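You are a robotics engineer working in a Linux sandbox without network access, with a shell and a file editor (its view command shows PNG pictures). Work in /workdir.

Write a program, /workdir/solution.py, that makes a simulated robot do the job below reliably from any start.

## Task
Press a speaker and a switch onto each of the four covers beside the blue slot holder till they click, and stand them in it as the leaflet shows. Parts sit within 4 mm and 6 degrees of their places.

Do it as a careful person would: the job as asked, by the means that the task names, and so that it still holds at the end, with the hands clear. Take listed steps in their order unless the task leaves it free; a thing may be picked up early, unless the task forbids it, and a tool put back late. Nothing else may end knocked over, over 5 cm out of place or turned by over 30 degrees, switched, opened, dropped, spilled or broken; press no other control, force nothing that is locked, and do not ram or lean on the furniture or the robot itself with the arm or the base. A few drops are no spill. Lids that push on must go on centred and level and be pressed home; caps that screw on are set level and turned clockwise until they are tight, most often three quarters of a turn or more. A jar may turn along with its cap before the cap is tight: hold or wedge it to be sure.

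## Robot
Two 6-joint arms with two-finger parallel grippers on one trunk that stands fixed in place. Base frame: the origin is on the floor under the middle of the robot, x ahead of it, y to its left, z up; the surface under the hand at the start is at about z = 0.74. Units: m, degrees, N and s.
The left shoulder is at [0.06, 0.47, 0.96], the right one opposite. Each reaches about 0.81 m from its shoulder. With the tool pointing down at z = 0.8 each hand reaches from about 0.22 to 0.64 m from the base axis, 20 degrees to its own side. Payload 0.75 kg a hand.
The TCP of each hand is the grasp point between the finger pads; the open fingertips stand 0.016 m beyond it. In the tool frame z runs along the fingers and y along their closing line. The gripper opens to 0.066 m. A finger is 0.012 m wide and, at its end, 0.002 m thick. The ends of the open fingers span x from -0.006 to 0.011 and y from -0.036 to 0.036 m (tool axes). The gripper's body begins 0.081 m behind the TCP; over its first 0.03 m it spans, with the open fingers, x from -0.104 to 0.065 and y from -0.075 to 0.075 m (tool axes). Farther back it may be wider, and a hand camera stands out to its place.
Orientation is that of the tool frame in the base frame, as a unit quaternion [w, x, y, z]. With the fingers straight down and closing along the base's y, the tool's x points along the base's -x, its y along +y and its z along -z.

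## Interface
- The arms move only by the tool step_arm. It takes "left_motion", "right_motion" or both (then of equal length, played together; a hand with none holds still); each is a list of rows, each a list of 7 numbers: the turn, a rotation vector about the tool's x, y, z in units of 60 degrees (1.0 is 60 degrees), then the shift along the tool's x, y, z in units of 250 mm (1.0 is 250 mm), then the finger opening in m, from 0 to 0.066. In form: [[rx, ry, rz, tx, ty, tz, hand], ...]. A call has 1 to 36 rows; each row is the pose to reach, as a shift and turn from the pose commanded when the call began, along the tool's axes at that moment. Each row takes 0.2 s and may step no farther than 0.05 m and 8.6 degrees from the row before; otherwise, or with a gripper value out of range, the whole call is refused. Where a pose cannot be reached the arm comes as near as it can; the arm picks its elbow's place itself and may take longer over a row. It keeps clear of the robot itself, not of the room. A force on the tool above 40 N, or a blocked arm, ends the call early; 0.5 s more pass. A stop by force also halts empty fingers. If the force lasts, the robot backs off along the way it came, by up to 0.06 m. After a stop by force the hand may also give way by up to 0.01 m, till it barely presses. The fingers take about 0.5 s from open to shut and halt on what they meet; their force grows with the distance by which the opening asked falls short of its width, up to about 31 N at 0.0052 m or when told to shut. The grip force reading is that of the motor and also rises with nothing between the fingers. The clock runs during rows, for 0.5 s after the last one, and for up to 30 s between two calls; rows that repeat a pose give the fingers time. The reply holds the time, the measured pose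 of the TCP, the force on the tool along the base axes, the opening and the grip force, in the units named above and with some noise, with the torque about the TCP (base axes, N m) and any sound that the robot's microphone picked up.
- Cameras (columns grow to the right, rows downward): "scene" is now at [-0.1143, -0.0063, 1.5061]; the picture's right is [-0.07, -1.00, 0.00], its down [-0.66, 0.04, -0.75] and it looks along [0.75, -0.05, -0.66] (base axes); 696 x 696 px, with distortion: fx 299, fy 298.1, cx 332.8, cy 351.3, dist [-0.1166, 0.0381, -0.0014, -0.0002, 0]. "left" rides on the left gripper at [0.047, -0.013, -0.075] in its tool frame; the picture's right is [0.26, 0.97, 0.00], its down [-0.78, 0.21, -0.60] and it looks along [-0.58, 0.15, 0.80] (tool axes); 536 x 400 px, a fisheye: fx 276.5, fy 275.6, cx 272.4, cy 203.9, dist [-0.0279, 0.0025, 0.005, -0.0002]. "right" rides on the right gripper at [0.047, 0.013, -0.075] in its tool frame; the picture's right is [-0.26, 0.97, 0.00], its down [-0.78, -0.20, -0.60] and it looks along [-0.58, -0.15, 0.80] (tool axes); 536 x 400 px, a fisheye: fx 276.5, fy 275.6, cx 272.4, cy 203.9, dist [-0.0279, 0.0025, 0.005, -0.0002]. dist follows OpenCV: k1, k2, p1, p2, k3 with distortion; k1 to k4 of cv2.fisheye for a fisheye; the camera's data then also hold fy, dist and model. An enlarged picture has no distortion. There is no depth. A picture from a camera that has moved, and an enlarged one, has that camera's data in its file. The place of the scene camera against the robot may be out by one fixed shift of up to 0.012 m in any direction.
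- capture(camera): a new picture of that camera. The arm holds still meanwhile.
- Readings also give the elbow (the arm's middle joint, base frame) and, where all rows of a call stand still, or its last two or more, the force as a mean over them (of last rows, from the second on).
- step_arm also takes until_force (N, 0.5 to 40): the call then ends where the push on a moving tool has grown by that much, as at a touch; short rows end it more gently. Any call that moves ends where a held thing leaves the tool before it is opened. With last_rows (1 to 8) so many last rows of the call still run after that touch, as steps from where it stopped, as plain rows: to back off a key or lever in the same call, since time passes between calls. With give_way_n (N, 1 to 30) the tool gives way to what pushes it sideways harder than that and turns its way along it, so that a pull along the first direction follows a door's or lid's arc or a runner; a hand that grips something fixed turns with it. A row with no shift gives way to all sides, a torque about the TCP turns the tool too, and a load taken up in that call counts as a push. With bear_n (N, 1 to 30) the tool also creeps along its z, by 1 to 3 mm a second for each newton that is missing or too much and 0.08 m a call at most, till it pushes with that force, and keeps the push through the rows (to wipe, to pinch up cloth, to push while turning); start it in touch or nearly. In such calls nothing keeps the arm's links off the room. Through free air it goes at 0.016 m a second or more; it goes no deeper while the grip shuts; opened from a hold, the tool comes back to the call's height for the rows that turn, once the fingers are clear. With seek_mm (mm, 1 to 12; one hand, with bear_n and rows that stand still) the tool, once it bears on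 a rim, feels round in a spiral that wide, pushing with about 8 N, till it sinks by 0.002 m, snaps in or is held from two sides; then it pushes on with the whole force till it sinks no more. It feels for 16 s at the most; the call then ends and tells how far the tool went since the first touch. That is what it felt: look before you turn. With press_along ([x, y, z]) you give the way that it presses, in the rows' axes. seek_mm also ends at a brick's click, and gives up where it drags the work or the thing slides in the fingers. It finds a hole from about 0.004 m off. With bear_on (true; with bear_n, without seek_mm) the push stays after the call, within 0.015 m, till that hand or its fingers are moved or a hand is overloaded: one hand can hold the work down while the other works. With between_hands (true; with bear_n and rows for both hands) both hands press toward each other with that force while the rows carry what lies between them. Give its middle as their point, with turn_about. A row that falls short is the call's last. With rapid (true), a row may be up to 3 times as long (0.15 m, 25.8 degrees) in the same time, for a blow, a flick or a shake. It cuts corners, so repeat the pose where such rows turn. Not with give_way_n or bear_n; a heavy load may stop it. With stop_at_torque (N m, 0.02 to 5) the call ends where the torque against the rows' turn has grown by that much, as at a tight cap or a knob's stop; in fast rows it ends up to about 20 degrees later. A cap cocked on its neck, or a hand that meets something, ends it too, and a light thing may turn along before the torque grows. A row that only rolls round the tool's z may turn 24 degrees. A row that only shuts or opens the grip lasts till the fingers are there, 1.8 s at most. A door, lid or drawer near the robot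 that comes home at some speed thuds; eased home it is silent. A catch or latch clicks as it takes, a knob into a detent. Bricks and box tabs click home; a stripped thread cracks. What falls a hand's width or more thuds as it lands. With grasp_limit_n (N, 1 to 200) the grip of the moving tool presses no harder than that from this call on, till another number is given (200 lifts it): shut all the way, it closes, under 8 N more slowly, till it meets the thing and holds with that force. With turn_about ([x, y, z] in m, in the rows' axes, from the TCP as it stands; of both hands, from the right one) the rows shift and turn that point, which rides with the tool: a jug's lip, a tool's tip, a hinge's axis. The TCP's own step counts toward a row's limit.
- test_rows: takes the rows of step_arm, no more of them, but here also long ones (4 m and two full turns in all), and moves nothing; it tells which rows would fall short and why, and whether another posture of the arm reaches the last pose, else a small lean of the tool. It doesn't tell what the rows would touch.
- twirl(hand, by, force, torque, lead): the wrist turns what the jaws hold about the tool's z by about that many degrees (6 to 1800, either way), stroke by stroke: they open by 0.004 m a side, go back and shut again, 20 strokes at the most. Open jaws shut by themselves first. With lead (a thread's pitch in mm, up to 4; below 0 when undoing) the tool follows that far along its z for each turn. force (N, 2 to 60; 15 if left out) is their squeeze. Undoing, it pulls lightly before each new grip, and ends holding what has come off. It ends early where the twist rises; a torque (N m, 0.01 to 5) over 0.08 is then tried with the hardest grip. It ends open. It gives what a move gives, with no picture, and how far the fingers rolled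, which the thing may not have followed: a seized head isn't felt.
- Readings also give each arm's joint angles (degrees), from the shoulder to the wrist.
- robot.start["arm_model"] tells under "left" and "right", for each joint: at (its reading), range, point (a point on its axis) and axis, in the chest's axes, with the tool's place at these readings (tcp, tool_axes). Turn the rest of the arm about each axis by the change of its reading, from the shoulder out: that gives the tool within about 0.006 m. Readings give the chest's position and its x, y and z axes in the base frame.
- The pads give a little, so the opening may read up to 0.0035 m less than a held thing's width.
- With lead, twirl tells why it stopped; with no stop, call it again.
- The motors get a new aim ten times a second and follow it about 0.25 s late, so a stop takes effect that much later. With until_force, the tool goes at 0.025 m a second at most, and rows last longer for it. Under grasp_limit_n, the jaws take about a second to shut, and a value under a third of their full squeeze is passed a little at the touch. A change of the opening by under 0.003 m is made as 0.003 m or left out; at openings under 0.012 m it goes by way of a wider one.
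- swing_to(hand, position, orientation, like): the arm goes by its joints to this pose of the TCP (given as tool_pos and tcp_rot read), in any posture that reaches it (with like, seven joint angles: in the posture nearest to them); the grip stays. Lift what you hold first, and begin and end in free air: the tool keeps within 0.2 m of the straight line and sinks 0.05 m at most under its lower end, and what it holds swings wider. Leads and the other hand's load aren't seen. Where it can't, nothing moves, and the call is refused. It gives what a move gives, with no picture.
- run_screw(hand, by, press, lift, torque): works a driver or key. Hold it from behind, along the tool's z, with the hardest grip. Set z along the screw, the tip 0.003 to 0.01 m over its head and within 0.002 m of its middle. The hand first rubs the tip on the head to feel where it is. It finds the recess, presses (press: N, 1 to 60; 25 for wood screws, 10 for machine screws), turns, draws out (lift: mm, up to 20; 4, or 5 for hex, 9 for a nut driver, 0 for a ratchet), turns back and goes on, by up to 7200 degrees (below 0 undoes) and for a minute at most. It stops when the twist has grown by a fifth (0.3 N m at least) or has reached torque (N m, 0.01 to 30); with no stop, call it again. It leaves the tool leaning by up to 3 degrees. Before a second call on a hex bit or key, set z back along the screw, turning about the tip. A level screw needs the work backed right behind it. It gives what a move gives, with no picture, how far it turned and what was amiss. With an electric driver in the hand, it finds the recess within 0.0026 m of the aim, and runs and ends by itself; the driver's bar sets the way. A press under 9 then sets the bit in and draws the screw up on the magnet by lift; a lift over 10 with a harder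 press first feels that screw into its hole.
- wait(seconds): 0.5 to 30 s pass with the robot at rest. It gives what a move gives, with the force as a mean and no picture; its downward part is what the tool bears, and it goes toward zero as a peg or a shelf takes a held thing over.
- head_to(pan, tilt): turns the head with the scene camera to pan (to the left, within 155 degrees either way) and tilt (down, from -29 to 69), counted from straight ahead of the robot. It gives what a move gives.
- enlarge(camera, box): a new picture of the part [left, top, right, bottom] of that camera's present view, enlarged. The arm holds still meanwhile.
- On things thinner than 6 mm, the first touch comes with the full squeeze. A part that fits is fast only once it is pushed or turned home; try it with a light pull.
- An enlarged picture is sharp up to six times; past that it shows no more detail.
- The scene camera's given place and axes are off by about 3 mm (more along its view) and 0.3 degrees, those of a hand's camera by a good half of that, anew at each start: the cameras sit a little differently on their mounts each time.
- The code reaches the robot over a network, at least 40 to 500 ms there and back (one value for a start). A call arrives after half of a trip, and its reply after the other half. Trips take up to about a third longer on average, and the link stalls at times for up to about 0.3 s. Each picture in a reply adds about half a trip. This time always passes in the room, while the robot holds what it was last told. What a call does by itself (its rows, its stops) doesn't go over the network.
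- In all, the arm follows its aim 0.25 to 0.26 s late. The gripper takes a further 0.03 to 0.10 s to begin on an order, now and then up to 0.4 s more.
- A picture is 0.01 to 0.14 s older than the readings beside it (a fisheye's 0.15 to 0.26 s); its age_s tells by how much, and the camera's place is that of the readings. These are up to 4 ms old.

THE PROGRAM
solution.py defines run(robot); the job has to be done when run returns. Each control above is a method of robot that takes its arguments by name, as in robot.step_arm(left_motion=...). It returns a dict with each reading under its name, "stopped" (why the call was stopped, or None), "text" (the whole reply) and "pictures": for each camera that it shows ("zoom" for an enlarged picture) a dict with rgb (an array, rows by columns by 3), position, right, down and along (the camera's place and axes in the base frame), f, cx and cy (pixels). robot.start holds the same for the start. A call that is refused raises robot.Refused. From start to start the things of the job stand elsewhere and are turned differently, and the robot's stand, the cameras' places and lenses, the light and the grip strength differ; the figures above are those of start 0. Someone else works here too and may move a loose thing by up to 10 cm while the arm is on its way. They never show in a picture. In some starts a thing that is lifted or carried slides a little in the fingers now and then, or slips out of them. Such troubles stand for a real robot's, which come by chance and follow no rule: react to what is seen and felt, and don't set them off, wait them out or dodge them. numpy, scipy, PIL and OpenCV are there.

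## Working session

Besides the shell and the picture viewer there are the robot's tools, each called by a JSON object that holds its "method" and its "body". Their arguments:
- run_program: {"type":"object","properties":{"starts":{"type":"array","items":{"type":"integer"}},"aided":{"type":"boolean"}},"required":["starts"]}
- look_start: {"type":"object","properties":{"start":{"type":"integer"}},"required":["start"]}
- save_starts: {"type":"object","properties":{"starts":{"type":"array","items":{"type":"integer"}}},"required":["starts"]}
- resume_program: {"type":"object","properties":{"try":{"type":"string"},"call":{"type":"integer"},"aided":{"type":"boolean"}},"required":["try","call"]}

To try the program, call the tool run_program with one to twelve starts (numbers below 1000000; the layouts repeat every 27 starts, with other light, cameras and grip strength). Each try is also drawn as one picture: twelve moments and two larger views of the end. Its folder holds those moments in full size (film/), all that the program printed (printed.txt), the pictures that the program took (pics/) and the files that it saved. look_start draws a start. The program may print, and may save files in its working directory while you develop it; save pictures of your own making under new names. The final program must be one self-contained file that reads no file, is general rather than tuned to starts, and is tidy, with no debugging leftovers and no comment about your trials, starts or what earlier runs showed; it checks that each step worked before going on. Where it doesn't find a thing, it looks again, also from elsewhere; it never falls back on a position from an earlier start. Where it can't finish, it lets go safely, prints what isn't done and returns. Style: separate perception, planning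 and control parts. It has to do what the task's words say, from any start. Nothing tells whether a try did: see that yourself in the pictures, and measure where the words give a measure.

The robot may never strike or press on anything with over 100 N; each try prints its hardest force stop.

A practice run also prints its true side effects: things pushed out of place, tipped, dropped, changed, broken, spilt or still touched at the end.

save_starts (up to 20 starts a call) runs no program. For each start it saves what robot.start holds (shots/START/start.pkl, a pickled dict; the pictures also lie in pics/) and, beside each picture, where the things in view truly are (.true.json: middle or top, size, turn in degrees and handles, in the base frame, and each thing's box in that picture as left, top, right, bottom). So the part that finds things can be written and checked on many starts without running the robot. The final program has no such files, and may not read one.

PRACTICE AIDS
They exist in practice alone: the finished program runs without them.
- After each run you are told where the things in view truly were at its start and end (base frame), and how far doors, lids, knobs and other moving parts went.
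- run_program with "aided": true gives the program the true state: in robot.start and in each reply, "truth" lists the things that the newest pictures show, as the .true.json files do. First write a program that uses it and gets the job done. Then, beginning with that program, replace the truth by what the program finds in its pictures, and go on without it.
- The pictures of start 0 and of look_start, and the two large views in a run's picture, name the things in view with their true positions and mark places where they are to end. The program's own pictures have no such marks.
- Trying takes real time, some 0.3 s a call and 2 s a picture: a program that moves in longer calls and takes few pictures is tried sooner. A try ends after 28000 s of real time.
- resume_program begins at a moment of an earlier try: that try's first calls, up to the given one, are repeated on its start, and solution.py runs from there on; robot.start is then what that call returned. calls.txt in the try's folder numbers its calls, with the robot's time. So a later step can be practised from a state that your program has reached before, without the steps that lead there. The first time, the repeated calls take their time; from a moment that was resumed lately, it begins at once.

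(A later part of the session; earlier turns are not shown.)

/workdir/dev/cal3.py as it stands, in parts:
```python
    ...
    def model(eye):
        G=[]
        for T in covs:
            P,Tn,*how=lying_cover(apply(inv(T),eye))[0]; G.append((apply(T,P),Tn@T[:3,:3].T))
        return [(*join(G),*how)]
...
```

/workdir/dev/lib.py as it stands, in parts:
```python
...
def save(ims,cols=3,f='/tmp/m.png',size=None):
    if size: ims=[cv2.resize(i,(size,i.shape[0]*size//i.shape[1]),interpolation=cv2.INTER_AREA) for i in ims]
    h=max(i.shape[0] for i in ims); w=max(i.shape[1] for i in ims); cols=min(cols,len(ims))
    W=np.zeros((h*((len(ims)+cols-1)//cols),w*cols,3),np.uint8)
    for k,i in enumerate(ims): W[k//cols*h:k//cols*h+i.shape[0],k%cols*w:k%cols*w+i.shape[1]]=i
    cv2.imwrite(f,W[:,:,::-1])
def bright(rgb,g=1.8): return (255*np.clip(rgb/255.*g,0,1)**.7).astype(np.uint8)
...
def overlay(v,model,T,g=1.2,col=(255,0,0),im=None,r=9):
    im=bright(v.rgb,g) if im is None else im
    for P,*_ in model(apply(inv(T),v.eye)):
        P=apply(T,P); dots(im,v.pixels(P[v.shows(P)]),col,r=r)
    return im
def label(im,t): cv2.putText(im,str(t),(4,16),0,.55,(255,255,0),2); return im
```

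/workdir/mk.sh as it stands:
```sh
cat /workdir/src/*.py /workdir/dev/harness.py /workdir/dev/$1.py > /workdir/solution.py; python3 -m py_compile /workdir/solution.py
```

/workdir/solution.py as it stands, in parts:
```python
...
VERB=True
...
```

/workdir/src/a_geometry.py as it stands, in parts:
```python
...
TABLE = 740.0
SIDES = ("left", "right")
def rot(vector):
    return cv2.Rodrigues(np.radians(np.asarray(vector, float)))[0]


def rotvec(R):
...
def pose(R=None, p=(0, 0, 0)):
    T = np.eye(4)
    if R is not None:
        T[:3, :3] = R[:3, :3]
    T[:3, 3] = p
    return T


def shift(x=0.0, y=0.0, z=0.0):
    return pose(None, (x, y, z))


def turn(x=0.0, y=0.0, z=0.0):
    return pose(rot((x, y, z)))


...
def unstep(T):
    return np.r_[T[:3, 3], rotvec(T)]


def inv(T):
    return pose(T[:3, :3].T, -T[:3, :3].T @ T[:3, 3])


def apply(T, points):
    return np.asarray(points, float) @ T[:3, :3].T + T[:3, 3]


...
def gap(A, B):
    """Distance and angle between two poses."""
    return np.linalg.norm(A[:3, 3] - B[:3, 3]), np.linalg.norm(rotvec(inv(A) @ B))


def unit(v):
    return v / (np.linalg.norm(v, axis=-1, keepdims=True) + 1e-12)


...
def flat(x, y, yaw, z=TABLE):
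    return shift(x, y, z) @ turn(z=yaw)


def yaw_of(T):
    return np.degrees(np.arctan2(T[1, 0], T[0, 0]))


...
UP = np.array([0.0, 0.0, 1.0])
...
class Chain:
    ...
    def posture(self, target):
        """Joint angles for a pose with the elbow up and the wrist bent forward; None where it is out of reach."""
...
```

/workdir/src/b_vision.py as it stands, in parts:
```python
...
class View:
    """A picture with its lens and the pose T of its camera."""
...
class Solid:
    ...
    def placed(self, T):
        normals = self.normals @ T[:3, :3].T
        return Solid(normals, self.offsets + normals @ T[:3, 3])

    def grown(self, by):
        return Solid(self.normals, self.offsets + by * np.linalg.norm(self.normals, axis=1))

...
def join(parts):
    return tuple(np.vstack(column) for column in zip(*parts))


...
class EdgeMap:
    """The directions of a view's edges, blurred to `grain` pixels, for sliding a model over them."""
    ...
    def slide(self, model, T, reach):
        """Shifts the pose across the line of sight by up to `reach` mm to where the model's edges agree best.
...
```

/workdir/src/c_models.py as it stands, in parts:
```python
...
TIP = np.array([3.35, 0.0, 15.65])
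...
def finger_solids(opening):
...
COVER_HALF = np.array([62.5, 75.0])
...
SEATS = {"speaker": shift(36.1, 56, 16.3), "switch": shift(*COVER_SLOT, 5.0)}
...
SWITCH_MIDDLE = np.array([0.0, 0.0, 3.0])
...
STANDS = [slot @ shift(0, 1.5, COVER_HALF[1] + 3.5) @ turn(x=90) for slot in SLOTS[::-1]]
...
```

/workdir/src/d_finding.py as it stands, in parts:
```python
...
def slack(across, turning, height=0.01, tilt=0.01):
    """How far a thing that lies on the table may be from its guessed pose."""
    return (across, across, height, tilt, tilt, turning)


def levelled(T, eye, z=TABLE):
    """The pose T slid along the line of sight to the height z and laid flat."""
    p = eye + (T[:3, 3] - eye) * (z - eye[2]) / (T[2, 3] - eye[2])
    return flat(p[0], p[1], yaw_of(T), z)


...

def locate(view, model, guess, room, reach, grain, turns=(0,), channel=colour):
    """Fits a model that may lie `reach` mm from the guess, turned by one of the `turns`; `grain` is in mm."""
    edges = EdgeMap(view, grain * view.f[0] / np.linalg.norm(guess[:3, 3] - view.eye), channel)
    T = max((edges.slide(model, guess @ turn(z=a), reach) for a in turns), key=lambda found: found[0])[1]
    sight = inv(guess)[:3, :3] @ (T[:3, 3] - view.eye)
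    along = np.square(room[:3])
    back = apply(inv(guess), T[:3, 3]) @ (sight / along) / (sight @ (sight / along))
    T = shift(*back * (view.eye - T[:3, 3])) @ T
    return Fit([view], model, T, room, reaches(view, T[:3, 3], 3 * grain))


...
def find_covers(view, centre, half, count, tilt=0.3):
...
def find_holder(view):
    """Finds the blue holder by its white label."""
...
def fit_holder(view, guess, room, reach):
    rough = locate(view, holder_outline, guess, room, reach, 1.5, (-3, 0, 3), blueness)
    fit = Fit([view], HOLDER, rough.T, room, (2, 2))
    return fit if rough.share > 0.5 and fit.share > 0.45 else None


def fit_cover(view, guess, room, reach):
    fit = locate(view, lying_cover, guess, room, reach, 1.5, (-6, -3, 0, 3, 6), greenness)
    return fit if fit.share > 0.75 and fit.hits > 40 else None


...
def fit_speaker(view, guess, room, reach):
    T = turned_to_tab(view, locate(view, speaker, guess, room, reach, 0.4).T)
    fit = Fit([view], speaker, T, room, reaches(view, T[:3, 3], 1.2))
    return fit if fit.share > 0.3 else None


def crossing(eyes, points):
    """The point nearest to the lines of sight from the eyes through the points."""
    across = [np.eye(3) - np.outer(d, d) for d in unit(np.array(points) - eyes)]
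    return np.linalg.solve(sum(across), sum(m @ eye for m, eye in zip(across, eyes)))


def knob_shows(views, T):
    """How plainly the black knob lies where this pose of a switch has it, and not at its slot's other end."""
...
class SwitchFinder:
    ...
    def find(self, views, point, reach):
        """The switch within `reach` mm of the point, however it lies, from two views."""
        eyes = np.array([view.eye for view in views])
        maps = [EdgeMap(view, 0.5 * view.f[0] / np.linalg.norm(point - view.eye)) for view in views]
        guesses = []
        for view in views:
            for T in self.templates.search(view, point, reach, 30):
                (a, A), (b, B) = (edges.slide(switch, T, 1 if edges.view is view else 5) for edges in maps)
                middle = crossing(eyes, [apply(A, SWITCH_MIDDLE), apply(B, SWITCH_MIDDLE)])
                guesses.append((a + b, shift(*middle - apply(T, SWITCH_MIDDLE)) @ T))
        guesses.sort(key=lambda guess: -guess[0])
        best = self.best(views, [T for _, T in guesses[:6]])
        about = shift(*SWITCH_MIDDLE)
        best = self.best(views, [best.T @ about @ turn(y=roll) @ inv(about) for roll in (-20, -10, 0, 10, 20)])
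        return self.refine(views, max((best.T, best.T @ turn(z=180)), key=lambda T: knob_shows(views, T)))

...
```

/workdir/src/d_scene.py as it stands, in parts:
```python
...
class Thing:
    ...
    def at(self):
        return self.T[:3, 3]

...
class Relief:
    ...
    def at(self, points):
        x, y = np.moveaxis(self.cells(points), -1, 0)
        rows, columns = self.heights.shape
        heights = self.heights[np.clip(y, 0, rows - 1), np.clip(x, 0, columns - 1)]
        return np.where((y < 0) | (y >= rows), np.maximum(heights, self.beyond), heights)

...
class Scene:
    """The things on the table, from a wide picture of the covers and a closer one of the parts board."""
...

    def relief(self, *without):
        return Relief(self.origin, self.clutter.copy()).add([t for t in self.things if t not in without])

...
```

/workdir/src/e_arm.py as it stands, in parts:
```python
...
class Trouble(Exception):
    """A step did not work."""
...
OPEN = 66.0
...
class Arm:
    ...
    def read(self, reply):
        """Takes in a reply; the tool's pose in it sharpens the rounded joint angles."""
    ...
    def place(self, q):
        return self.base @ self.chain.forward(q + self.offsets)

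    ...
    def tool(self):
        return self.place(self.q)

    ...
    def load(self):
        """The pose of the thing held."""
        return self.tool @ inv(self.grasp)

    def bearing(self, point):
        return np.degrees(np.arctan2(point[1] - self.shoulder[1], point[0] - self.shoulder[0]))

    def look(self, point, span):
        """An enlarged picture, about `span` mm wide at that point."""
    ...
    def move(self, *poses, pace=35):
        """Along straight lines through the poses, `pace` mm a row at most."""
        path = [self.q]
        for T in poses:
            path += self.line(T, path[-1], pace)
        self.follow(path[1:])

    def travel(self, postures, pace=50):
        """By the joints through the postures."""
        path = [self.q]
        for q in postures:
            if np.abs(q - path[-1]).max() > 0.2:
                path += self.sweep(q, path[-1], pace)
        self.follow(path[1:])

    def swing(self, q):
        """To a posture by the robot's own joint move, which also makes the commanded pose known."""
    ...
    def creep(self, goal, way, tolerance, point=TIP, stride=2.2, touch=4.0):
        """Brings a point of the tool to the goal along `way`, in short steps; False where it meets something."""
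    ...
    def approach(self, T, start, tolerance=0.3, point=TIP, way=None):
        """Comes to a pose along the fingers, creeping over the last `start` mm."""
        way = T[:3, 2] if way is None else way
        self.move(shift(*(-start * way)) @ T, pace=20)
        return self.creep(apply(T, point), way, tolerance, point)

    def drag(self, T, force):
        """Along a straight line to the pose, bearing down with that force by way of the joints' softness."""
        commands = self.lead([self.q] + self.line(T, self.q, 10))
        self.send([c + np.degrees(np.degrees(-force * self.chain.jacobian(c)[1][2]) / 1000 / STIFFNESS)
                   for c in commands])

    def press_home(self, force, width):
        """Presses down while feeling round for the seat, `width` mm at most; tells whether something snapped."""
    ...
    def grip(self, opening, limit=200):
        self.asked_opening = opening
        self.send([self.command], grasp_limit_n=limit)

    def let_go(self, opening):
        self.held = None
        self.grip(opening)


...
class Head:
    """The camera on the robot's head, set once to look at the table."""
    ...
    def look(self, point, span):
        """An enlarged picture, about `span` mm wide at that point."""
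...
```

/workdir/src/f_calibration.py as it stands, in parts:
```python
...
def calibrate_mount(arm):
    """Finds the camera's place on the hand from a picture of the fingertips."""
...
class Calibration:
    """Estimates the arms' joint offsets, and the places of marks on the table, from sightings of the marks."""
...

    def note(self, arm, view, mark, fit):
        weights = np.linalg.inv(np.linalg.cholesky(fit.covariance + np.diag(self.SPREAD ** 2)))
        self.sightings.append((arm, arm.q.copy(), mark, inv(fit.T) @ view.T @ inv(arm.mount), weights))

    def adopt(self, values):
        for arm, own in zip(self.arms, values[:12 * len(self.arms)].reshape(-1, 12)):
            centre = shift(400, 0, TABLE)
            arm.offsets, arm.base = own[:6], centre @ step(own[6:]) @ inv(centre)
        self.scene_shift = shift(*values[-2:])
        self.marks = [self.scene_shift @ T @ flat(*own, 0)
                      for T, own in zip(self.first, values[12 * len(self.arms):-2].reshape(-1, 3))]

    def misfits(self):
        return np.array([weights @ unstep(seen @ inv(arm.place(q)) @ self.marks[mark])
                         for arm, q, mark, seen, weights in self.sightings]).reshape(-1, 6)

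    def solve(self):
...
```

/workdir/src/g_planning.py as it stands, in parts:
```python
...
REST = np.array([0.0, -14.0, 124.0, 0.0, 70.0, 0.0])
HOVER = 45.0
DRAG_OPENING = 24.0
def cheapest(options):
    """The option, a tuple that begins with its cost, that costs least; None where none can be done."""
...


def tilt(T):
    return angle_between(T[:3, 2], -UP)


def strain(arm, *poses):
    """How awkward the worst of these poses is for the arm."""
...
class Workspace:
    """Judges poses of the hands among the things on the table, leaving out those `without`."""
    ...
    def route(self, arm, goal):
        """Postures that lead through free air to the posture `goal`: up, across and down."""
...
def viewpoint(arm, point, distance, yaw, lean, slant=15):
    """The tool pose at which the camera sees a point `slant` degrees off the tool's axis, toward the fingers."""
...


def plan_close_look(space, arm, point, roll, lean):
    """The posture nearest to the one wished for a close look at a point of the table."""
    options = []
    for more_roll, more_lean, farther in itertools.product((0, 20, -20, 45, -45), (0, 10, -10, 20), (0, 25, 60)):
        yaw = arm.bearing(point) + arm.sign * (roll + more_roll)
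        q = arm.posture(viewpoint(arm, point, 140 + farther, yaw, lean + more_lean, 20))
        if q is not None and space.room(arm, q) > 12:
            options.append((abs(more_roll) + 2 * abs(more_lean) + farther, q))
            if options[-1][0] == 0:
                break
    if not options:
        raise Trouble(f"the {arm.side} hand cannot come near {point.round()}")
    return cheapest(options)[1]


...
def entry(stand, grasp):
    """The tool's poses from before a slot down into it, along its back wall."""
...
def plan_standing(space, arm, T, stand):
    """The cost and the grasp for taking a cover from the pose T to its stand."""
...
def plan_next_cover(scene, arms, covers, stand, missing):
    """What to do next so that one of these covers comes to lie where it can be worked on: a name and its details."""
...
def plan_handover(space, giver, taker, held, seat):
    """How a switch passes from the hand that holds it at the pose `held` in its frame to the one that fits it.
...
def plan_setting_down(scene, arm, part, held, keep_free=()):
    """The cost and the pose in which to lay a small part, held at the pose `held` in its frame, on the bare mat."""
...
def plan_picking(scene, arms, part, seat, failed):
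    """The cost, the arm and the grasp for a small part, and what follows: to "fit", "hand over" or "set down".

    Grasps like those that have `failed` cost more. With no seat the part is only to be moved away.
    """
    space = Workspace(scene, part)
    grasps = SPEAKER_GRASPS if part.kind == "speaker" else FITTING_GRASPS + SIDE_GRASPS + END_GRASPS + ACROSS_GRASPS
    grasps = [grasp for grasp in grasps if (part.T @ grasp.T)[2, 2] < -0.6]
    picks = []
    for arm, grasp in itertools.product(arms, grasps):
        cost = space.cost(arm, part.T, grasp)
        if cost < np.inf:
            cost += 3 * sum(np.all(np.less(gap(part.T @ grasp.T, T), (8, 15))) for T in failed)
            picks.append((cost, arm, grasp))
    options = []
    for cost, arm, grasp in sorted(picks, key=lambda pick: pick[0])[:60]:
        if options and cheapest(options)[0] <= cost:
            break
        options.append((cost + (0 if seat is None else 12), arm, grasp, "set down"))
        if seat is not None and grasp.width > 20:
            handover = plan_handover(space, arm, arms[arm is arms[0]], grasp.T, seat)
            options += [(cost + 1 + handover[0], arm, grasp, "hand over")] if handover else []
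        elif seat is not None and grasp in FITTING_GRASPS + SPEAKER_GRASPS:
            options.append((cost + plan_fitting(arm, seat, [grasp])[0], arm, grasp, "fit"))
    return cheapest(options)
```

View /tmp/m.png

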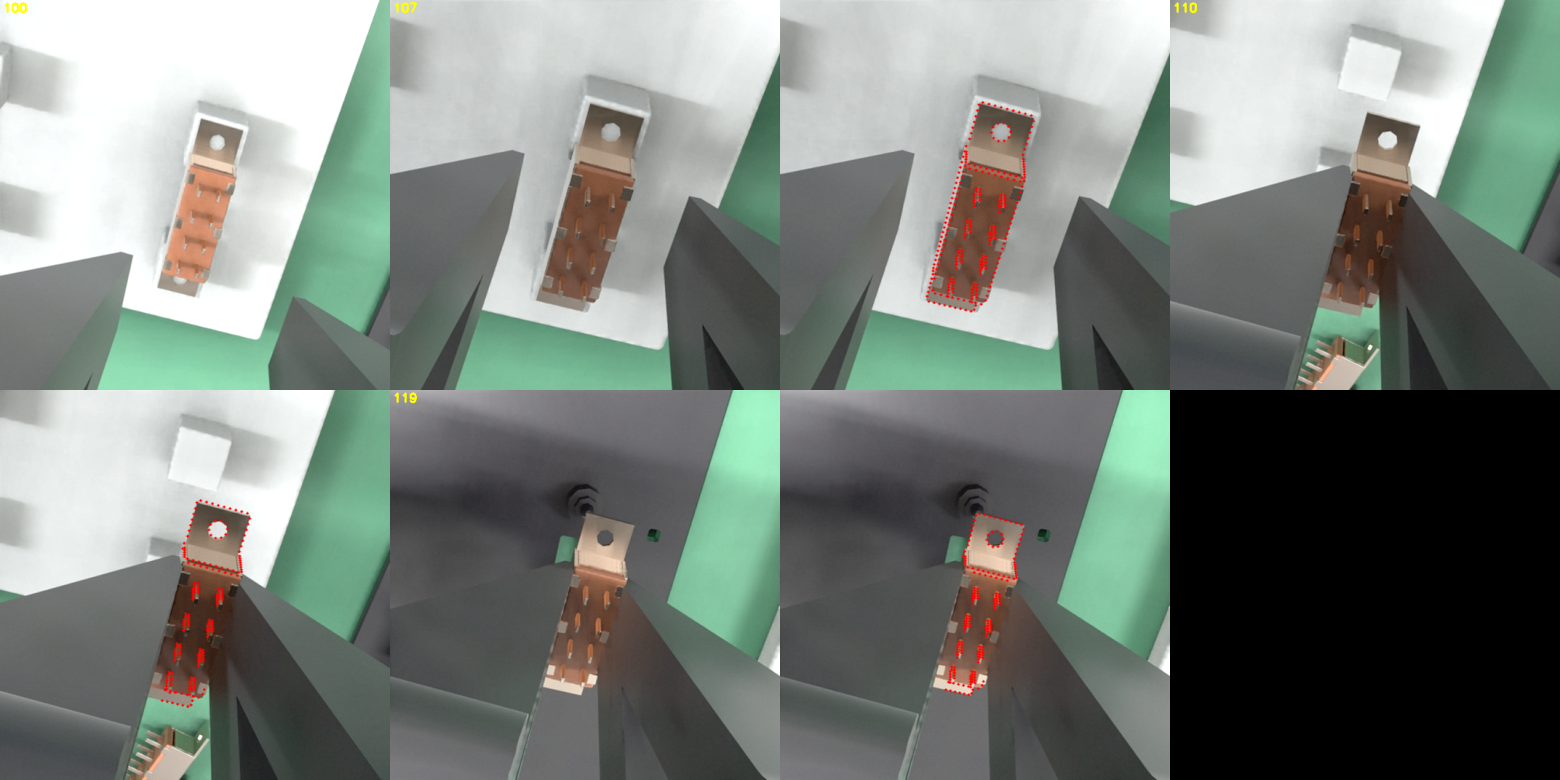

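```bash
cd /workdir && python3 - <<'E'
p='src/d_finding.py'; s=open(p).read()
old=s[s.index("def locate("):s.index("    sight = inv(guess)")]
s=s.replace(old,'''def spun(T, angles, axis=UP, centre=(0, 0, 0)):
    """The pose T turned by each of the angles about an axis through a centre, both in its own frame."""
    return [T @ shift(*centre) @ pose(rot(a * np.asarray(axis))) @ inv(shift(*centre)) for a in angles]


def locate(view, model, guesses, room, reach, grain, channel=colour):
    """Fits a model that may lie `reach` mm from one of the guesses; `grain` is in mm."""
    edges = EdgeMap(view, grain * view.f[0] / np.linalg.norm(guesses[0][:3, 3] - view.eye), channel)
    _, T, guess = max(((*edges.slide(model, guess, reach), guess) for guess in guesses), key=lambda found: found[0])
''')
s=s.replace("locate(view, holder_outline, guess, room, reach, 1.5, (-3, 0, 3), blueness)","locate(view, holder_outline, spun(guess, (-3, 0, 3)), room, reach, 1.5, blueness)")
s=s.replace("locate(view, lying_cover, guess, room, reach, 1.5, (-6, -3, 0, 3, 6), greenness)","locate(view, lying_cover, spun(guess, range(-9, 10, 3)), room, reach, 1.5, greenness)")
s=s.replace("locate(view, speaker, guess, room, reach, 0.4)","locate(view, speaker, [guess], room, reach, 0.4)")
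s=s.replace('''        about = shift(*SWITCH_MIDDLE)
        best = self.best(views, [best.T @ about @ turn(y=roll) @ inv(about) for roll in (-20, -10, 0, 10, 20)])
''','''        best = self.best(views, spun(best.T, (-20, -10, 0, 10, 20), (0, 1, 0), SWITCH_MIDDLE))
''')
s=s.replace('''def crossing(eyes''','''def fit_switch(view, guesses, room, reach):
    fit = locate(view, switch, guesses, room, reach, 0.4)
    return fit if fit.share > 0.36 and fit.hits > 25 else None


def fit_raised_cover(view, guesses, room, reach):
    fit = locate(view, raised_cover, guesses, room, reach, 1.5)
    return fit if fit.share > 0.45 and fit.hits > 30 else None


def crossing(eyes''')
open(p,'w').write(s)
p='src/d_scene.py'; s=open(p).read()
s=s.replace('''    def relief(self, *without):''','''    def parts(self, kind):
        return self.speakers if kind == "speaker" else self.switches

    def claim(self, kinds):
        """Counts parts of these kinds that lie on a cover's seats as its own; gives the covers with the first."""
        bearers = []
        for kind, cover in itertools.product(kinds, self.covers):
            for part in list(self.parts(kind)):
                if np.linalg.norm(apply(inv(cover.T @ SEATS[kind]), part.at)[:2]) < 14:
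                    self.parts(kind).remove(part)
                    bearers += [cover] if kind == kinds[0] else []
        return bearers

    def relief(self, *without):''')
open(p,'w').write(s)
p='src/g_planning.py'; s=open(p).read()
s=s.replace('''def plan_close_look(''','''def plan_hover(arm, T, point):
    """A tool pose over the pose T, moved along its x as far as it can be to look down on a point."""
    along = unit(T[:3, 0] * (1, 1, 0))
    by = (point - apply(T, (-5, 0, 0))) @ along * along
    poses = [shift(*share * by + HOVER * UP) @ T for share in (1, 0.7, 0.4)]
    return next((T for T in poses if strain(arm, T) < 4), shift(z=HOVER) @ T)


def plan_close_look(''')
s=s.replace("plan_close_look(space, arm, point, roll, lean)","plan_close_look(space, arm, point, roll)").replace("(0, 10, -10, 20), (0, 25, 60)","(0, 10, 20, 30), (0, 25, 60)").replace("more_lean","lean").replace("yaw, lean + lean, 20","yaw, lean, 20")
open(p,'w').write(s)
E
cat > src/h_task.py <<'E'
# ======================================================================================
# The job: each step looks, moves, and checks that it worked.
# ======================================================================================

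PARTS = ("speaker", "switch")


class Job:
    def __init__(self, robot):
        self.left, self.right = self.arms = [Arm(robot, side) for side in SIDES]
        self.head, self.finder = Head(robot), SwitchFinder()
        self.holder = self.scene = None
        self.standing, self.fitted = 0, []
        self.failed_grasps, self.failed_places = [], []

    # ---- getting about

    def go(self, arm, goal, pace=50):
        """By a free route to a posture or a pose of the tool."""
        q = goal if goal.ndim == 1 else arm.posture(goal)
        if q is None:
            raise Trouble(f"the {arm.side} arm cannot reach {goal[:3, 3].round()}")
        arm.travel(Workspace(self.scene, self.left.held, self.right.held).route(arm, q), pace)

    def park(self, *arms):
        for arm in arms:
            if np.abs(arm.q - REST).max() > 3:
                self.go(arm, REST)
                arm.swing(REST)

    def other(self, arm):
        return self.left if arm is self.right else self.right

    def survey(self):
        self.park(*self.arms)
        wide = self.head.look(apply(self.holder, (240, -60, 0)), 700)
        close = self.head.look(apply(self.holder, (0, -180, 0)), 420)
        self.scene = Scene(wide, close, self.holder, self.standing)

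    # ---- preparing

    def prepare(self):
        for arm in self.arms:
            for q in ((10, 5, 90, 0, 25, 0), (25, -5, 85, 0, 25, 0), (0, 10, 90, 0, 45, 0)):
                arm.swing(np.array(q, float))
                arm.grip(44)
                if calibrate_mount(arm):
                    break
            arm.swing(REST)
        for point, span in (((530, 130, TABLE), 420), ((530, 130, TABLE), 650), ((530, 0, TABLE), 900)):
            view = self.head.look(point, span)
            fit = find_holder(view)
            if fit:
                self.holder = levelled(fit.T, view.eye)
                break
        else:
            raise Trouble("the slot holder is not to be seen")
        self.survey()
        self.calibrate()

    def calibrate(self):
        """Lets each hand's camera look at the holder and at covers from several sides."""
        marks = [self.holder] + [cover.T for cover in self.scene.covers]
        if len(marks) < 2:
            raise Trouble("no cover is to be seen")
        calibration = Calibration(self.arms, marks)
        for arm in self.arms:
            covers = 3 * sorted(range(1, len(marks)), key=lambda k: np.linalg.norm(marks[k][:3, 3] - arm.shoulder))
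            second, third = (0, covers[1]) if arm is self.left else covers[1:3]
            arm.asked_opening = OPEN
            for mark, roll, lean in ((covers[0], 0, 15), (covers[0], 70, 15), (second, 60, 20), (second, 0, 0),
                                     (second, -70, 20), (third, 0, 40)):
                point = calibration.marks[mark][:3, 3]
                q = plan_far_look(arm, point, roll, lean)
                if q is not None:
                    self.go(arm, q)
                    calibration.sight(arm, arm.look(point, 290), mark)
            self.park(arm)
            if calibration.count(arm) < 3:
                raise Trouble(f"the {arm.side} hand's camera does not find the covers")
        self.head.shift, self.holder = calibration.scene_shift, calibration.marks[0]
        self.calibration = calibration

    # ---- taking and leaving things

    def take(self, arm, thing, grasp, limit):
        """Grips a thing that the hand has come to, and lifts it."""
        arm.grip(0, limit)
        if abs(arm.opening - grasp.width) > 2.5:
            self.failed_grasps.append(thing.T @ grasp.T)
            arm.let_go(grasp.opening)
            arm.move(arm.tool @ shift(z=-30))
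            raise Trouble(f"the {arm.side} hand missed a {thing.kind}")
        arm.held, arm.grasp = thing, grasp.T
        arm.move(shift(z=HOVER) @ arm.tool, pace=25)

    def lay(self, arm, T, opening):
        """Lays the thing held down at a pose on the table."""
        thing = arm.held
        self.go(arm, shift(z=HOVER) @ T @ arm.grasp, 35)
        arm.approach(T @ arm.grasp, 5, 0.8, inv(arm.grasp)[:3, 3], -UP)
        thing.T = T
        arm.let_go(opening)
        arm.move(shift(z=HOVER) @ arm.tool)

    def see_load(self, arm):
        """Looks how the thing lies in the fingers, where it may have slid."""
        kind, T = arm.held.kind, arm.load
        if arm.opening < 3:
            raise Trouble(f"the {arm.side} hand lost a {kind}")
        axis, centre = arm.grasp[:3, 1], apply(arm.grasp, TIP - (0, 0, 3))
        if kind == "cover":
            fit = fit_raised_cover(arm.look(apply(T, (0, 10, 0)), 260), spun(T, range(-12, 13, 4), axis, centre),
                                   (3, 1, 2, 1.5, 3, 1.5), 14)
        elif kind == "speaker":
            fit = fit_speaker(arm.look(T[:3, 3], 48), T, (1.5, 1.5, 0.4, 2, 2, 8), 5)
        else:
            fit = fit_switch(arm.look(apply(T, SWITCH_MIDDLE), 48), spun(T, range(-24, 25, 8), axis, centre),
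                             (1.5, 1.5, 1.5, 4, 4, 4), 6)
        if fit:
            arm.grasp = inv(fit.T) @ arm.tool
        return fit is not None

    # ---- covers

    def see_cover(self, arm, cover):
        for span, reach in ((240, 14), (330, 45)):
            fit = fit_cover(arm.look(cover.at, span), cover.T, slack(3, 1.5, 1.2, 0.3), reach)
            if fit:
                cover.T = flat(*fit.T[:2, 3], yaw_of(fit.T), fit.T[2, 3])
                return
        raise Trouble("a cover is not where it was")

    def take_cover(self, arm, cover, grasp):
        self.park(self.other(arm))
        arm.asked_opening = grasp.opening
        self.go(arm, shift(z=HOVER + 20) @ cover.T @ grasp.T)
        self.see_cover(arm, cover)
        arm.approach(cover.T @ grasp.T, 4, 0.8, way=-UP)
        self.take(arm, cover, grasp, 200)
        self.see_load(arm)

    def carry_cover(self, cover, target, arm, grasp):
        self.take_cover(arm, cover, grasp)
        self.lay(arm, target, grasp.opening)
        self.see_cover(arm, cover)

    def drag_cover(self, cover, arm, touch, by):
        """Draws a cover nearer with the fingertips on its bare plate."""
        arm.asked_opening = DRAG_OPENING
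        self.go(arm, shift(z=HOVER) @ cover.T @ touch)
        self.see_cover(arm, cover)
        arm.approach(shift(z=-2) @ cover.T @ touch, 7, 0.7, way=-UP)
        arm.drag(shift(*by) @ cover.T @ touch, 8)
        cover.T = shift(*by) @ cover.T
        arm.move(shift(z=HOVER) @ arm.tool)

    def bring_cover(self):
        """Gives the cover to work on once it lies in reach of both hands, and None while there is more to do."""
        covers = self.scene.claim(self.fitted) if self.fitted else self.scene.covers
        if not covers:
            raise Trouble("the next cover is not to be seen")
        missing = [kind for kind in PARTS if kind not in self.fitted]
        what, thing, *how = plan_next_cover(self.scene, self.arms, covers, self.next_stand, missing)
        if what == "drag":
            self.drag_cover(thing, *how)
        elif what == "clear":
            self.pick_part([thing], None, how)
        elif how[1]:
            self.carry_cover(thing, *how)
        return thing if what == "bring" else None

    @property
    def next_stand(self):
        return self.holder @ STANDS[self.standing]

    def stand_cover(self, cover):
        arm, stand = self.left, self.next_stand
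        plan = plan_standing(Workspace(self.scene, cover), arm, cover.T, stand)
        if plan is None:
            raise Trouble("the cover has left the reach of the left hand")
        self.take_cover(arm, cover, plan[1])
        self.go(arm, entry(stand, arm.grasp)[0], 30)
        for _ in range(3):
            self.see_load(arm)
            if self.lower_into(arm, stand):
                break
            arm.move(*entry(stand, arm.grasp)[1::-1], pace=15)
        else:
            raise Trouble("the cover does not go into its slot")
        arm.let_go(plan[1].opening)
        cover.T = stand
        self.standing, self.fitted = self.standing + 1, []
        arm.move(arm.tool @ shift(z=-60), pace=20)
        self.check_standing(arm, cover)

    def lower_into(self, arm, stand):
        foot = apply(inv(arm.grasp), (0, -COVER_HALF[1], 0))
        floor = apply(stand, (0, -COVER_HALF[1], 0))
        for T in entry(stand, arm.grasp):
            arm.move(T, pace=12)
            if (apply(arm.tool, foot) - apply(T, foot)) @ stand[:3, 1] > 5:
                return False
        arm.creep(floor - 1.5 * stand[:3, 1], -stand[:3, 1], 0.7, foot)
        return (apply(arm.tool, foot) - floor) @ stand[:3, 1] < 4

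    def check_standing(self, arm, cover):
        view = arm.look(apply(cover.T, (0, -20, 0)), 300)
        fit = fit_raised_cover(view, spun(cover.T, (-3, 0, 3), (1, 0, 0), (0, -75, 0)), (4, 2, 3, 3, 2, 1), 12)
        holder = fit_holder(view, self.holder, slack(3, 1, 2, 1), 6)
        self.dbg = fit, holder

    # ---- speakers and switches

    def examine(self, glint):
        """Looks from two sides how a switch lies; tells whether it is one."""
        arm = min(self.arms, key=lambda arm: np.linalg.norm(glint.at - arm.shoulder) - 120 * arm.sign)
        self.park(self.other(arm))
        arm.asked_opening = 50
        for rolls in ((20, -50), (-20, 55)):
            views = []
            for roll in rolls:
                self.go(arm, plan_close_look(Workspace(self.scene), arm, glint.at, roll))
                views.append(arm.look(glint.at, 64))
            fit = self.finder.find(views, glint.at, 9)
            if fit.share > 0.5 and fit.hits > 120:
                glint.kind, glint.T = "switch", fit.T
                return True
        return False

    def see_part(self, arm, part, room, reach):
        if part.kind == "speaker":
            fit = fit_speaker(arm.look(part.at, 28 + 2 * reach + 12), part.T, slack(room, 6, room / 2, 0.5), reach)
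        else:
            view = arm.look(apply(part.T, SWITCH_MIDDLE), 40 + 2 * reach)
            fit = fit_switch(view, [part.T], (room, room, room, 3, 3, 3), reach)
        if fit:
            part.T = fit.T
        return fit is not None

    def come_to(self, arm, part, grasp):
        """Brings the open fingers round a small part, looking at it on the way."""
        arm.asked_opening = grasp.opening
        self.go(arm, part.T @ grasp.T @ shift(z=-35))
        if not self.see_part(arm, part, 2.5, 12 if part.kind == "speaker" else 6):
            raise Trouble(f"a {part.kind} is not where it was")
        arm.move(part.T @ grasp.T @ shift(z=-11), pace=20)
        if not self.see_part(arm, part, 1.0, 3):
            raise Trouble(f"a {part.kind} is not where it was")
        arm.approach(part.T @ grasp.T, 5, 0.5)

    def choose_part(self, parts, seat):
        """The easiest of the parts, with the plan for picking it."""
        def bother(part):
            troubles = sum(np.linalg.norm(part.at - place) < 20 for place in self.failed_places)
            return 30 * troubles + np.linalg.norm(part.at - (350, 60, TABLE)) / 10

        options = []
        for part in sorted(parts, key=bother):
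            if part.kind == "glint" and not self.examine(part):
                self.failed_places.append(part.at)
                continue
            plan = plan_picking(self.scene, self.arms, part, seat, self.failed_grasps)
            options += [(*plan, part)] if plan else []
            if plan and plan[0] < 7:
                break
        if not options:
            raise Trouble("no part can be picked")
        return cheapest(options)[1:]

    def pick_part(self, parts, seat, keep_free=()):
        """Gives the arm that holds one of the parts ready for the seat; None if one was only laid better."""
        arm, grasp, then, part = self.choose_part(parts, seat)
        self.park(self.other(arm))
        self.failed_places.append(part.at)
        self.come_to(arm, part, grasp)
        self.take(arm, part, grasp, 15)
        if then == "fit":
            return arm
        self.see_load(arm)
        plan = then == "hand over" and plan_handover(Workspace(self.scene, part), arm, self.other(arm), arm.grasp, seat)
        if plan:
            return self.hand_over(arm, *plan[1:])
        self.set_down(arm, keep_free)
        return None

    def set_down(self, arm, keep_free=()):
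        plan = plan_setting_down(self.scene, arm, arm.held, arm.grasp, keep_free)
        if plan is None:
            raise Trouble(f"there is no room to lay the {arm.held.kind} down")
        self.lay(arm, shift(z=0.8) @ plan[1], arm.opening + 9)

    def hand_over(self, giver, T, grasp):
        taker, part = self.other(giver), giver.held
        self.go(giver, T @ giver.grasp, 35)
        if not self.see_load(giver):
            raise Trouble("the switch is not to be seen in the fingers")
        part.T = giver.load
        self.come_to(taker, part, grasp)
        taker.grip(0, 200)
        if abs(taker.opening - grasp.width) > 2.5:
            taker.let_go(grasp.opening)
            taker.move(taker.tool @ shift(z=-HOVER))
            raise Trouble("the second hand missed the switch")
        taker.held, taker.grasp = part, grasp.T
        giver.let_go(38)
        giver.move(giver.tool @ shift(z=-HOVER), pace=20)
        self.park(giver)
        return taker

    def fit_part(self, cover, kind):
        arm = self.pick_part(self.scene.parts(kind), cover.T @ SEATS[kind])
        if arm is None:
            return False
        part = arm.held
        for _ in range(4):
            self.go(arm, plan_hover(arm, cover.T @ SEATS[kind] @ arm.grasp, cover.at), 35)
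            self.see_load(arm)
            self.see_cover(arm, cover)
            T = cover.T @ SEATS[kind] @ arm.grasp
            arm.move(shift(z=25) @ T, pace=25)
            arm.approach(shift(z=4.5) @ T, 5, 0.4, inv(arm.grasp)[:3, 3], -UP)
            if arm.press_home(20, 3):
                break
            arm.move(shift(z=25) @ arm.tool, pace=15)
            arm.swing(arm.q)
        else:
            raise Trouble(f"the {kind} does not snap in")
        self.fitted.append(kind)
        self.scene.parts(kind).remove(part)
        arm.let_go(arm.opening + 12)
        arm.move(shift(z=HOVER) @ arm.tool, pace=25)
        arm.swing(arm.q)
        return True

    # ---- the whole

    def advance(self):
        self.survey()
        cover = self.bring_cover()
        if cover and all(self.fit_part(cover, kind) for kind in PARTS if kind not in self.fitted):
            self.stand_cover(cover)


E
python3 - <<'E'
p='/workdir/src/f_calibration.py'; s=open(p).read()
old=s[s.index("    def note("):s.index("    def adopt")]
s=s.replace(old,'''    def count(self, arm):
        return sum(sighting[0] is arm for sighting in self.sightings)

    def sight(self, arm, view, mark):
        """Takes in a picture of a mark: the holder (0) or a cover. An arm's first one may be far off."""
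        T = self.marks[mark]
        if self.count(arm) or not mark:
            fit = (fit_cover if mark else fit_holder)(view, T, slack(10, 3, 10, 3), 30)
        else:
            fits = [fit for fit in find_covers(view, T[:3, 3], 150, 2, tilt=4) if np.all(np.less(gap(fit.T, T), (50, 15)))]
            fit = min(fits, key=lambda fit: gap(fit.T, T)[0], default=None)
        if fit:
            weights = np.linalg.inv(np.linalg.cholesky(fit.covariance + np.diag(self.SPREAD ** 2)))
            self.sightings.append((arm, arm.q.copy(), mark, inv(fit.T) @ view.T @ inv(arm.mount), weights))
            self.solve()

''')
open(p,'w').write(s)
p='/workdir/src/g_planning.py'; s=open(p).read()
s=s.replace('''def plan_hover(''','''def plan_far_look(arm, point, roll, lean):
    """A posture for a look at a whole cover, as near to the roll and lean wished as the arm's reach allows."""
    poses = [viewpoint(arm, point, 250 + 40 * k, arm.bearing(point) + arm.sign * roll * 0.7 ** k, lean + 7 * k)
             for k in range(4)]
    return next((arm.posture(T) for T in poses if strain(arm, T) < 3), None)


def plan_hover(''')
open(p,'w').write(s)
E
cat > dev/harness.py <<'E'
import pickle,os,json,time,traceback,sys
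np.set_printoptions(precision=2,suppress=True,linewidth=250)
def startno(): return int(os.getcwd().split('start')[-1])
LOG=[]; _out=open('log.txt','a'); CALLS=[0]; NOW=[0]; VIEWS={}; VERB=True
def say(*a):
    print('[%d %.0fs]'%(CALLS[0],NOW[0]),*[('%.2f'%x if isinstance(x,float) else x) for x in a],file=_out,flush=True)
class Spy:
    def __init__(s,robot): s._r=robot; s.start=robot.start; s.Refused=robot.Refused
    def __getattr__(s,n):
        f=getattr(s._r,n)
        def g(**k):
            try: r=f(**k)
            except s.Refused as e: CALLS[0]+=1; say('REFUSED',n,e); raise
            CALLS[0]+=1; NOW[0]=r.get('time',NOW[0]); s.last=r
            if r.get('stopped'): say('STOP',r['stopped'][:160])
            if 'heard' in r['text']: say('SOUND',r.get('heard'))
            if n=='enlarge':
                d=dict(r['pictures']['zoom']); cv2.imwrite('v%d.png'%CALLS[0],d.pop('rgb')[:,:,::-1]); VIEWS[CALLS[0]]=dict(data=d)
            return r
        return g
_follow=Arm.follow
def _f(s,path):
    _follow(s,path)
    if len(path): d=s.tool; g=s.place(path[-1]); say('  go',s.side,g[:3,3].round(),'err',(apply(d,TIP)-apply(g,TIP)).round(1),rotvec(d@inv(g)).round(1),'q',s.q.round())
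Arm.follow=_f
_nudge=Arm.nudge
def _n(s,goal,point=TIP):
    w=goal-apply(s.tool,point); _nudge(s,goal,point); say('    nudge',s.side,w.round(1),'left',(goal-apply(s.tool,point)).round(1),'F',s.force)
Arm.nudge=_n
_look=Arm.look
def _l(s,p,span):
    v=_look(s,p,span); v.call=CALLS[0]; VIEWS[CALLS[0]].update(T=v.T.copy(),tool=s.tool,o=s.opening,h=s.side,p=np.array(p),q=s.q.copy(),fits=[]); return v
Arm.look=_l
_hlook=Head.look
def _hl(s,p,span):
    v=_hlook(s,p,span); v.call=CALLS[0]; VIEWS[CALLS[0]].update(T=v.T.copy(),h='scene',p=np.array(p),fits=[]); return v
Head.look=_hl
_locate=locate
def locate(view,model,guesses,*a,**k):
    f=_locate(view,model,guesses,*a,**k); g=guesses[len(guesses)//2]
    say('   fit',view.call,model.__name__,float(f.share),f.hits,'off',unstep(inv(g)@f.T).round(1)); VIEWS[view.call]['fits'].append((model.__name__,f.T,g)); return f
_find=SwitchFinder.find
def _fi(s,views,p,r):
    f=_find(s,views,p,r); say('   find',views[0].call,views[1].call,float(f.share),f.hits,apply(f.T,SWITCH_MIDDLE)-p,'z',f.T[:3,2],'y',f.T[:3,1],'knob',float(knob_shows(views,f.T)))
    for v in views: VIEWS[v.call]['fits'].append(('switch',f.T,f.T))
    return f
SwitchFinder.find=_fi
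def brief(x):
    if isinstance(x,np.ndarray): return '<%s %d>'%(x[:3,3].round(1),yaw_of(x)) if x.shape==(4,4) else str(x.round(1))
    if isinstance(x,Arm): return x.side
    if isinstance(x,Thing): return x.kind+brief(x.T)
    if isinstance(x,Grasp): return 'G(w%g o%g t%d c%.1f)'%(x.width,x.opening,tilt(x.T),x.cost)
    if isinstance(x,(list,tuple)): return '('+' '.join(map(brief,x))+')'
    if isinstance(x,float): return '%.2f'%x
    return str(x) if isinstance(x,(str,int,bool,type(None))) else type(x).__name__
def traced(f,name,args=True):
    def g(*a,**k):
        if args: say(name,*map(brief,a[1:]))
        t=time.process_time(); r=f(*a,**k)
        if r is not None or not args: say(name,'->',brief(r),'cpu %.1f'%(time.process_time()-t))
        return r
    return g
for _n_ in 'take lay take_cover drag_cover stand_cover lower_into examine come_to set_down hand_over fit_part recover'.split():
    if hasattr(Job,_n_): setattr(Job,_n_,traced(getattr(Job,_n_),_n_.upper()))
for _n_ in 'plan_next_cover plan_picking'.split(): globals()[_n_]=traced(globals()[_n_],_n_,False)
_grip=Arm.grip
def _g(s,*a): _grip(s,*a); say('  grip',s.side,a,'->',float(s.opening))
Arm.grip=_g
_press=Arm.press_home
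def _p(s,*a):
    T=s.load; r=_press(s,*a); say('  press',s.side,r,unstep(inv(T)@s.load).round(1)); return r
Arm.press_home=_p
_survey=Job.survey
def _su(s):
    _survey(s); c=s.scene; say('SURVEY',s.standing,s.fitted,brief(c.covers),brief(c.boards),'speakers',*[p.at.round() for p in c.speakers],'switches',*[p.at.round() for p in c.switches])
Job.survey=_su
_advance=Job.advance
def _a(s): keep(s,'k%d'%CALLS[0]); return _advance(s)
Job.advance=_a
def keep(job,name):
    st={k:v for k,v in job.__dict__.items() if k not in('arms','left','right','calibration','head','finder','dbg')}
    pickle.dump((CALLS[0],st,[{k:v for k,v in a.__dict__.items() if k not in('robot','lens','chain')} for a in job.arms],{k:v for k,v in job.head.__dict__.items() if k!='robot'},START[0]),open(name+'.pkl','wb')); say('kept',name); dump()
def restore(robot,f):
    n,st,arms,head,start=pickle.load(open('/workdir/runs/'+f+'.pkl','rb')); robot.start=START[0]=start; job=Job.__new__(Job); job.__dict__.update(st); CALLS[0]=n
    job.left,job.right=job.arms=[Arm(robot,s) for s in SIDES]; job.head=Head.__new__(Head); job.head.__dict__.update(head,robot=robot); job.finder=SwitchFinder()
    for a,d in zip(job.arms,arms): a.__dict__.update(d)
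    return job
START=[None]
def dump(): pickle.dump(VIEWS,open('log.pkl','wb'))
_run=globals().get('run')
def run(robot):
    robot=Spy(robot); START[0]=robot.start
    try: experiment(robot)
    except Exception: say(traceback.format_exc()); print(traceback.format_exc()[-300:])
    finally: dump(); say('END cpu',time.process_time())
def truth(name): return [t for t in json.load(open('/workdir/shots/%d/pics/000_scene.true.json'%(startno()%27)))['things'] if name in t['name']]
E
cat > dev/x19.py <<'E'
def experiment(robot):
    job=Job(robot); job.prepare(); c=job.calibration; say('misfit',np.linalg.norm(c.misfits(),axis=1))
    job.advance(); job.advance(); keep(job,'end')
E
cat >> dev/lib.py <<'E'
def nviews(run):
    out={}
    for n,d in pickle.load(open('/workdir/runs/%s/log.pkl'%run,'rb')).items():
        v=View(dict(d['data'],rgb=cv2.imread('/workdir/runs/%s/v%d.png'%(run,n))[:,:,::-1])); v.__dict__.update({k:x for k,x in d.items() if k!='data'}); v.call=n
        if 'tool' in d: v.screens=[s.grown(.5).placed(d['tool']) for s in finger_solids(d['o'])]
        out[n]=v
    return out
E
cat > dev/v.py <<'E'
exec(open('/workdir/dev/lib.py').read())
V=nviews(sys.argv[1]); a=sys.argv[2]; size=int(sys.argv[3]) if len(sys.argv)>3 else 320
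N=[n for n in V if int(a.split('-')[0])<=n<=int(a.split('-')[1])] if '-' in a else [int(x) for x in a.split(',')]
ims=[]
for n in N:
    v=V[n]; im=bright(v.rgb,1.5)
    for m,T,g in v.fits[-2:]: overlay(v,globals()[m],T,im=im,r=int(10*696/size))
    ims.append(label(cv2.resize(im,(size,size),interpolation=cv2.INTER_AREA),'%d %s'%(n,v.h)))
save(ims,min(len(ims),1600//size))
E
sh mk.sh x19
```

```text
(no output)
```

{"method": "run_program", "body": {"starts": [0,2]}}

```text
start 0: the program ran to its end; ended at 55 s after 39 calls; force stops 0; side effects: none; picture: runs/027_start0/film.png
truly, at the start (base frame, m): bare safe cover middle [0.399, -0.056, 0.749], turned -87.0 degrees; bare safe cover middle [0.402, -0.232, 0.749], turned -159.0 degrees; bare safe cover middle [0.603, -0.055, 0.749], turned -84.0 degrees; bare safe cover middle [0.626, -0.212, 0.749], turned -93.0 degrees; green safe speaker middle [0.4, 0.172, 0.756], turned -90.0 degrees; silver power switch middle [0.307, 0.181, 0.743], turned -80.0 degrees; green safe speaker middle [0.4, 0.136, 0.756], turned -90.0 degrees; silver power switch middle [0.302, 0.112, 0.743], turned 73.0 degrees; green safe speaker middle [0.4, 0.1, 0.756], turned -90.0 degrees; silver power switch middle [0.302, 0.053, 0.743], turned 77.0 degrees; green safe speaker middle [0.4, 0.064, 0.756], turned -90.0 degrees; silver power switch middle [0.358, 0.064, 0.757], turned -90.0 degrees; white parts board middle [0.378, 0.118, 0.747], turned -90.0 degrees; grey tray middle [0.415, 0.305, 0.751], turned -90.0 degrees
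truly, at the end (base frame, m): bare safe cover middle [0.399, -0.056, 0.749], turned -87.0 degrees; bare safe cover middle [0.402, -0.232, 0.749], turned -159.0 degrees; bare safe cover middle [0.603, -0.055, 0.749], turned -84.0 degrees; bare safe cover middle [0.626, -0.212, 0.749], turned -93.0 degrees; green safe speaker middle [0.4, 0.172, 0.756], turned -90.0 degrees; silver power switch middle [0.307, 0.181, 0.743], turned -80.0 degrees; green safe speaker middle [0.4, 0.136, 0.756], turned -90.0 degrees; silver power switch middle [0.302, 0.112, 0.743], turned 73.0 degrees; green safe speaker middle [0.4, 0.1, 0.756], turned -90.0 degrees; silver power switch middle [0.302, 0.053, 0.743], turned 77.0 degrees; green safe speaker middle [0.4, 0.064, 0.756], turned -90.0 degrees; silver power switch middle [0.358, 0.064, 0.757], turned -90.0 degrees; yellow cloth middle [0.452, 0.537, 0.756], its own corners [[0.421, 0.619, 0.741], [0.372, 0.531, 0.76], [0.416, 0.433, 0.741], [0.537, 0.543, 0.741]], 30% lying open; grey tray middle [0.415, 0.305, 0.751], turned -90.0 degrees; green circuit board middle [0.535, -0.467, 0.752], turned -90.0 degrees; red door shell middle [0.535, -0.634, 0.748], turned -90.0 degrees
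~~^^^^^^^^^^^^^^^^^^^^^^^^^^^^^^^^^^^^^^^^^^^^^^^^^^^^^^^^^^^^^^^^^^^^^^^^^^^^^^^^^^^^^^^^^^^^^^^^^^^^^^^^^^^^^^^^^^^^^^^^^^^^^^^^^^^^^^^^^^^^^^^^^^^^^^^^^^^^^^^^^^^^^^^^^^^^^^^^^^^^^^^^^^^^^^^^^^^^
_pickle.PicklingError: Can't pickle <class '<run_path>.Scene'>: import of module '<run_path>' failed

start 2: the program ran to its end; ended at 53 s after 39 calls; force stops 0; side effects: none; picture: runs/027_start2/film.png
truly, at the start (base frame, m): bare safe cover middle [0.394, -0.043, 0.749], turned -89.0 degrees; bare safe cover middle [0.387, -0.255, 0.749], turned -165.0 degrees; bare safe cover middle [0.572, -0.051, 0.749], turned -87.0 degrees; bare safe cover middle [0.587, -0.21, 0.749], turned 0.0 degrees; green safe speaker middle [0.4, 0.169, 0.756], turned -91.0 degrees; silver power switch middle [0.311, 0.18, 0.743], turned -82.0 degrees; green safe speaker middle [0.399, 0.133, 0.756], turned -91.0 degrees; silver power switch middle [0.357, 0.133, 0.757], turned -91.0 degrees; green safe speaker middle [0.399, 0.097, 0.756], turned -91.0 degrees; silver power switch middle [0.3, 0.056, 0.743], turned 90.0 degrees; green safe speaker middle [0.398, 0.061, 0.756], turned -91.0 degrees; silver power switch middle [0.318, 0.111, 0.743], turned 51.0 degrees; white parts board middle [0.377, 0.115, 0.747], turned -91.0 degrees; grey tray middle [0.415, 0.305, 0.751], turned -90.0 degrees
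truly, at the end (base frame, m): bare safe cover middle [0.394, -0.043, 0.749], turned -89.0 degrees; bare safe cover middle [0.387, -0.255, 0.749], turned -165.0 degrees; bare safe cover middle [0.572, -0.051, 0.749], turned -87.0 degrees; bare safe cover middle [0.587, -0.21, 0.749], turned 0.0 degrees; green safe speaker middle [0.4, 0.169, 0.756], turned -91.0 degrees; silver power switch middle [0.311, 0.18, 0.743], turned -82.0 degrees; green safe speaker middle [0.399, 0.133, 0.756], turned -91.0 degrees; silver power switch middle [0.357, 0.133, 0.757], turned -91.0 degrees; green safe speaker middle [0.399, 0.097, 0.756], turned -91.0 degrees; silver power switch middle [0.3, 0.056, 0.743], turned 90.0 degrees; green safe speaker middle [0.398, 0.061, 0.756], turned -91.0 degrees; silver power switch middle [0.318, 0.111, 0.743], turned 51.0 degrees; yellow cloth middle [0.452, 0.537, 0.756], its own corners [[0.421, 0.619, 0.741], [0.372, 0.531, 0.76], [0.416, 0.433, 0.741], [0.537, 0.543, 0.741]], 30% lying open; grey tray middle [0.415, 0.305, 0.751], turned -90.0 degrees; green circuit board middle [0.535, -0.467, 0.752], turned -90.0 degrees; red door shell middle [0.535, -0.634, 0.748], turned -90.0 degrees
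~~^^^^^^^^^^^^^^^^^^^^^^^^^^^^^^^^^^^^^^^^^^^^^^^^^^^^^^^^^^^^^^^^^^^^^^^^^^^^^^^^^^^^^^^^^^^^^^^^^^^^^^^^^^^^^^^^^^^^^^^^^^^^^^^^^^^^^^^^^^^^^^^^^^^^^^^^^^^^^^^^^^^^^^^^^^^^^^^^^^^^^^^^^^^^^^^^^^^^
_pickle.PicklingError: Can't pickle <class '<run_path>.Scene'>: import of module '<run_path>' failed
```

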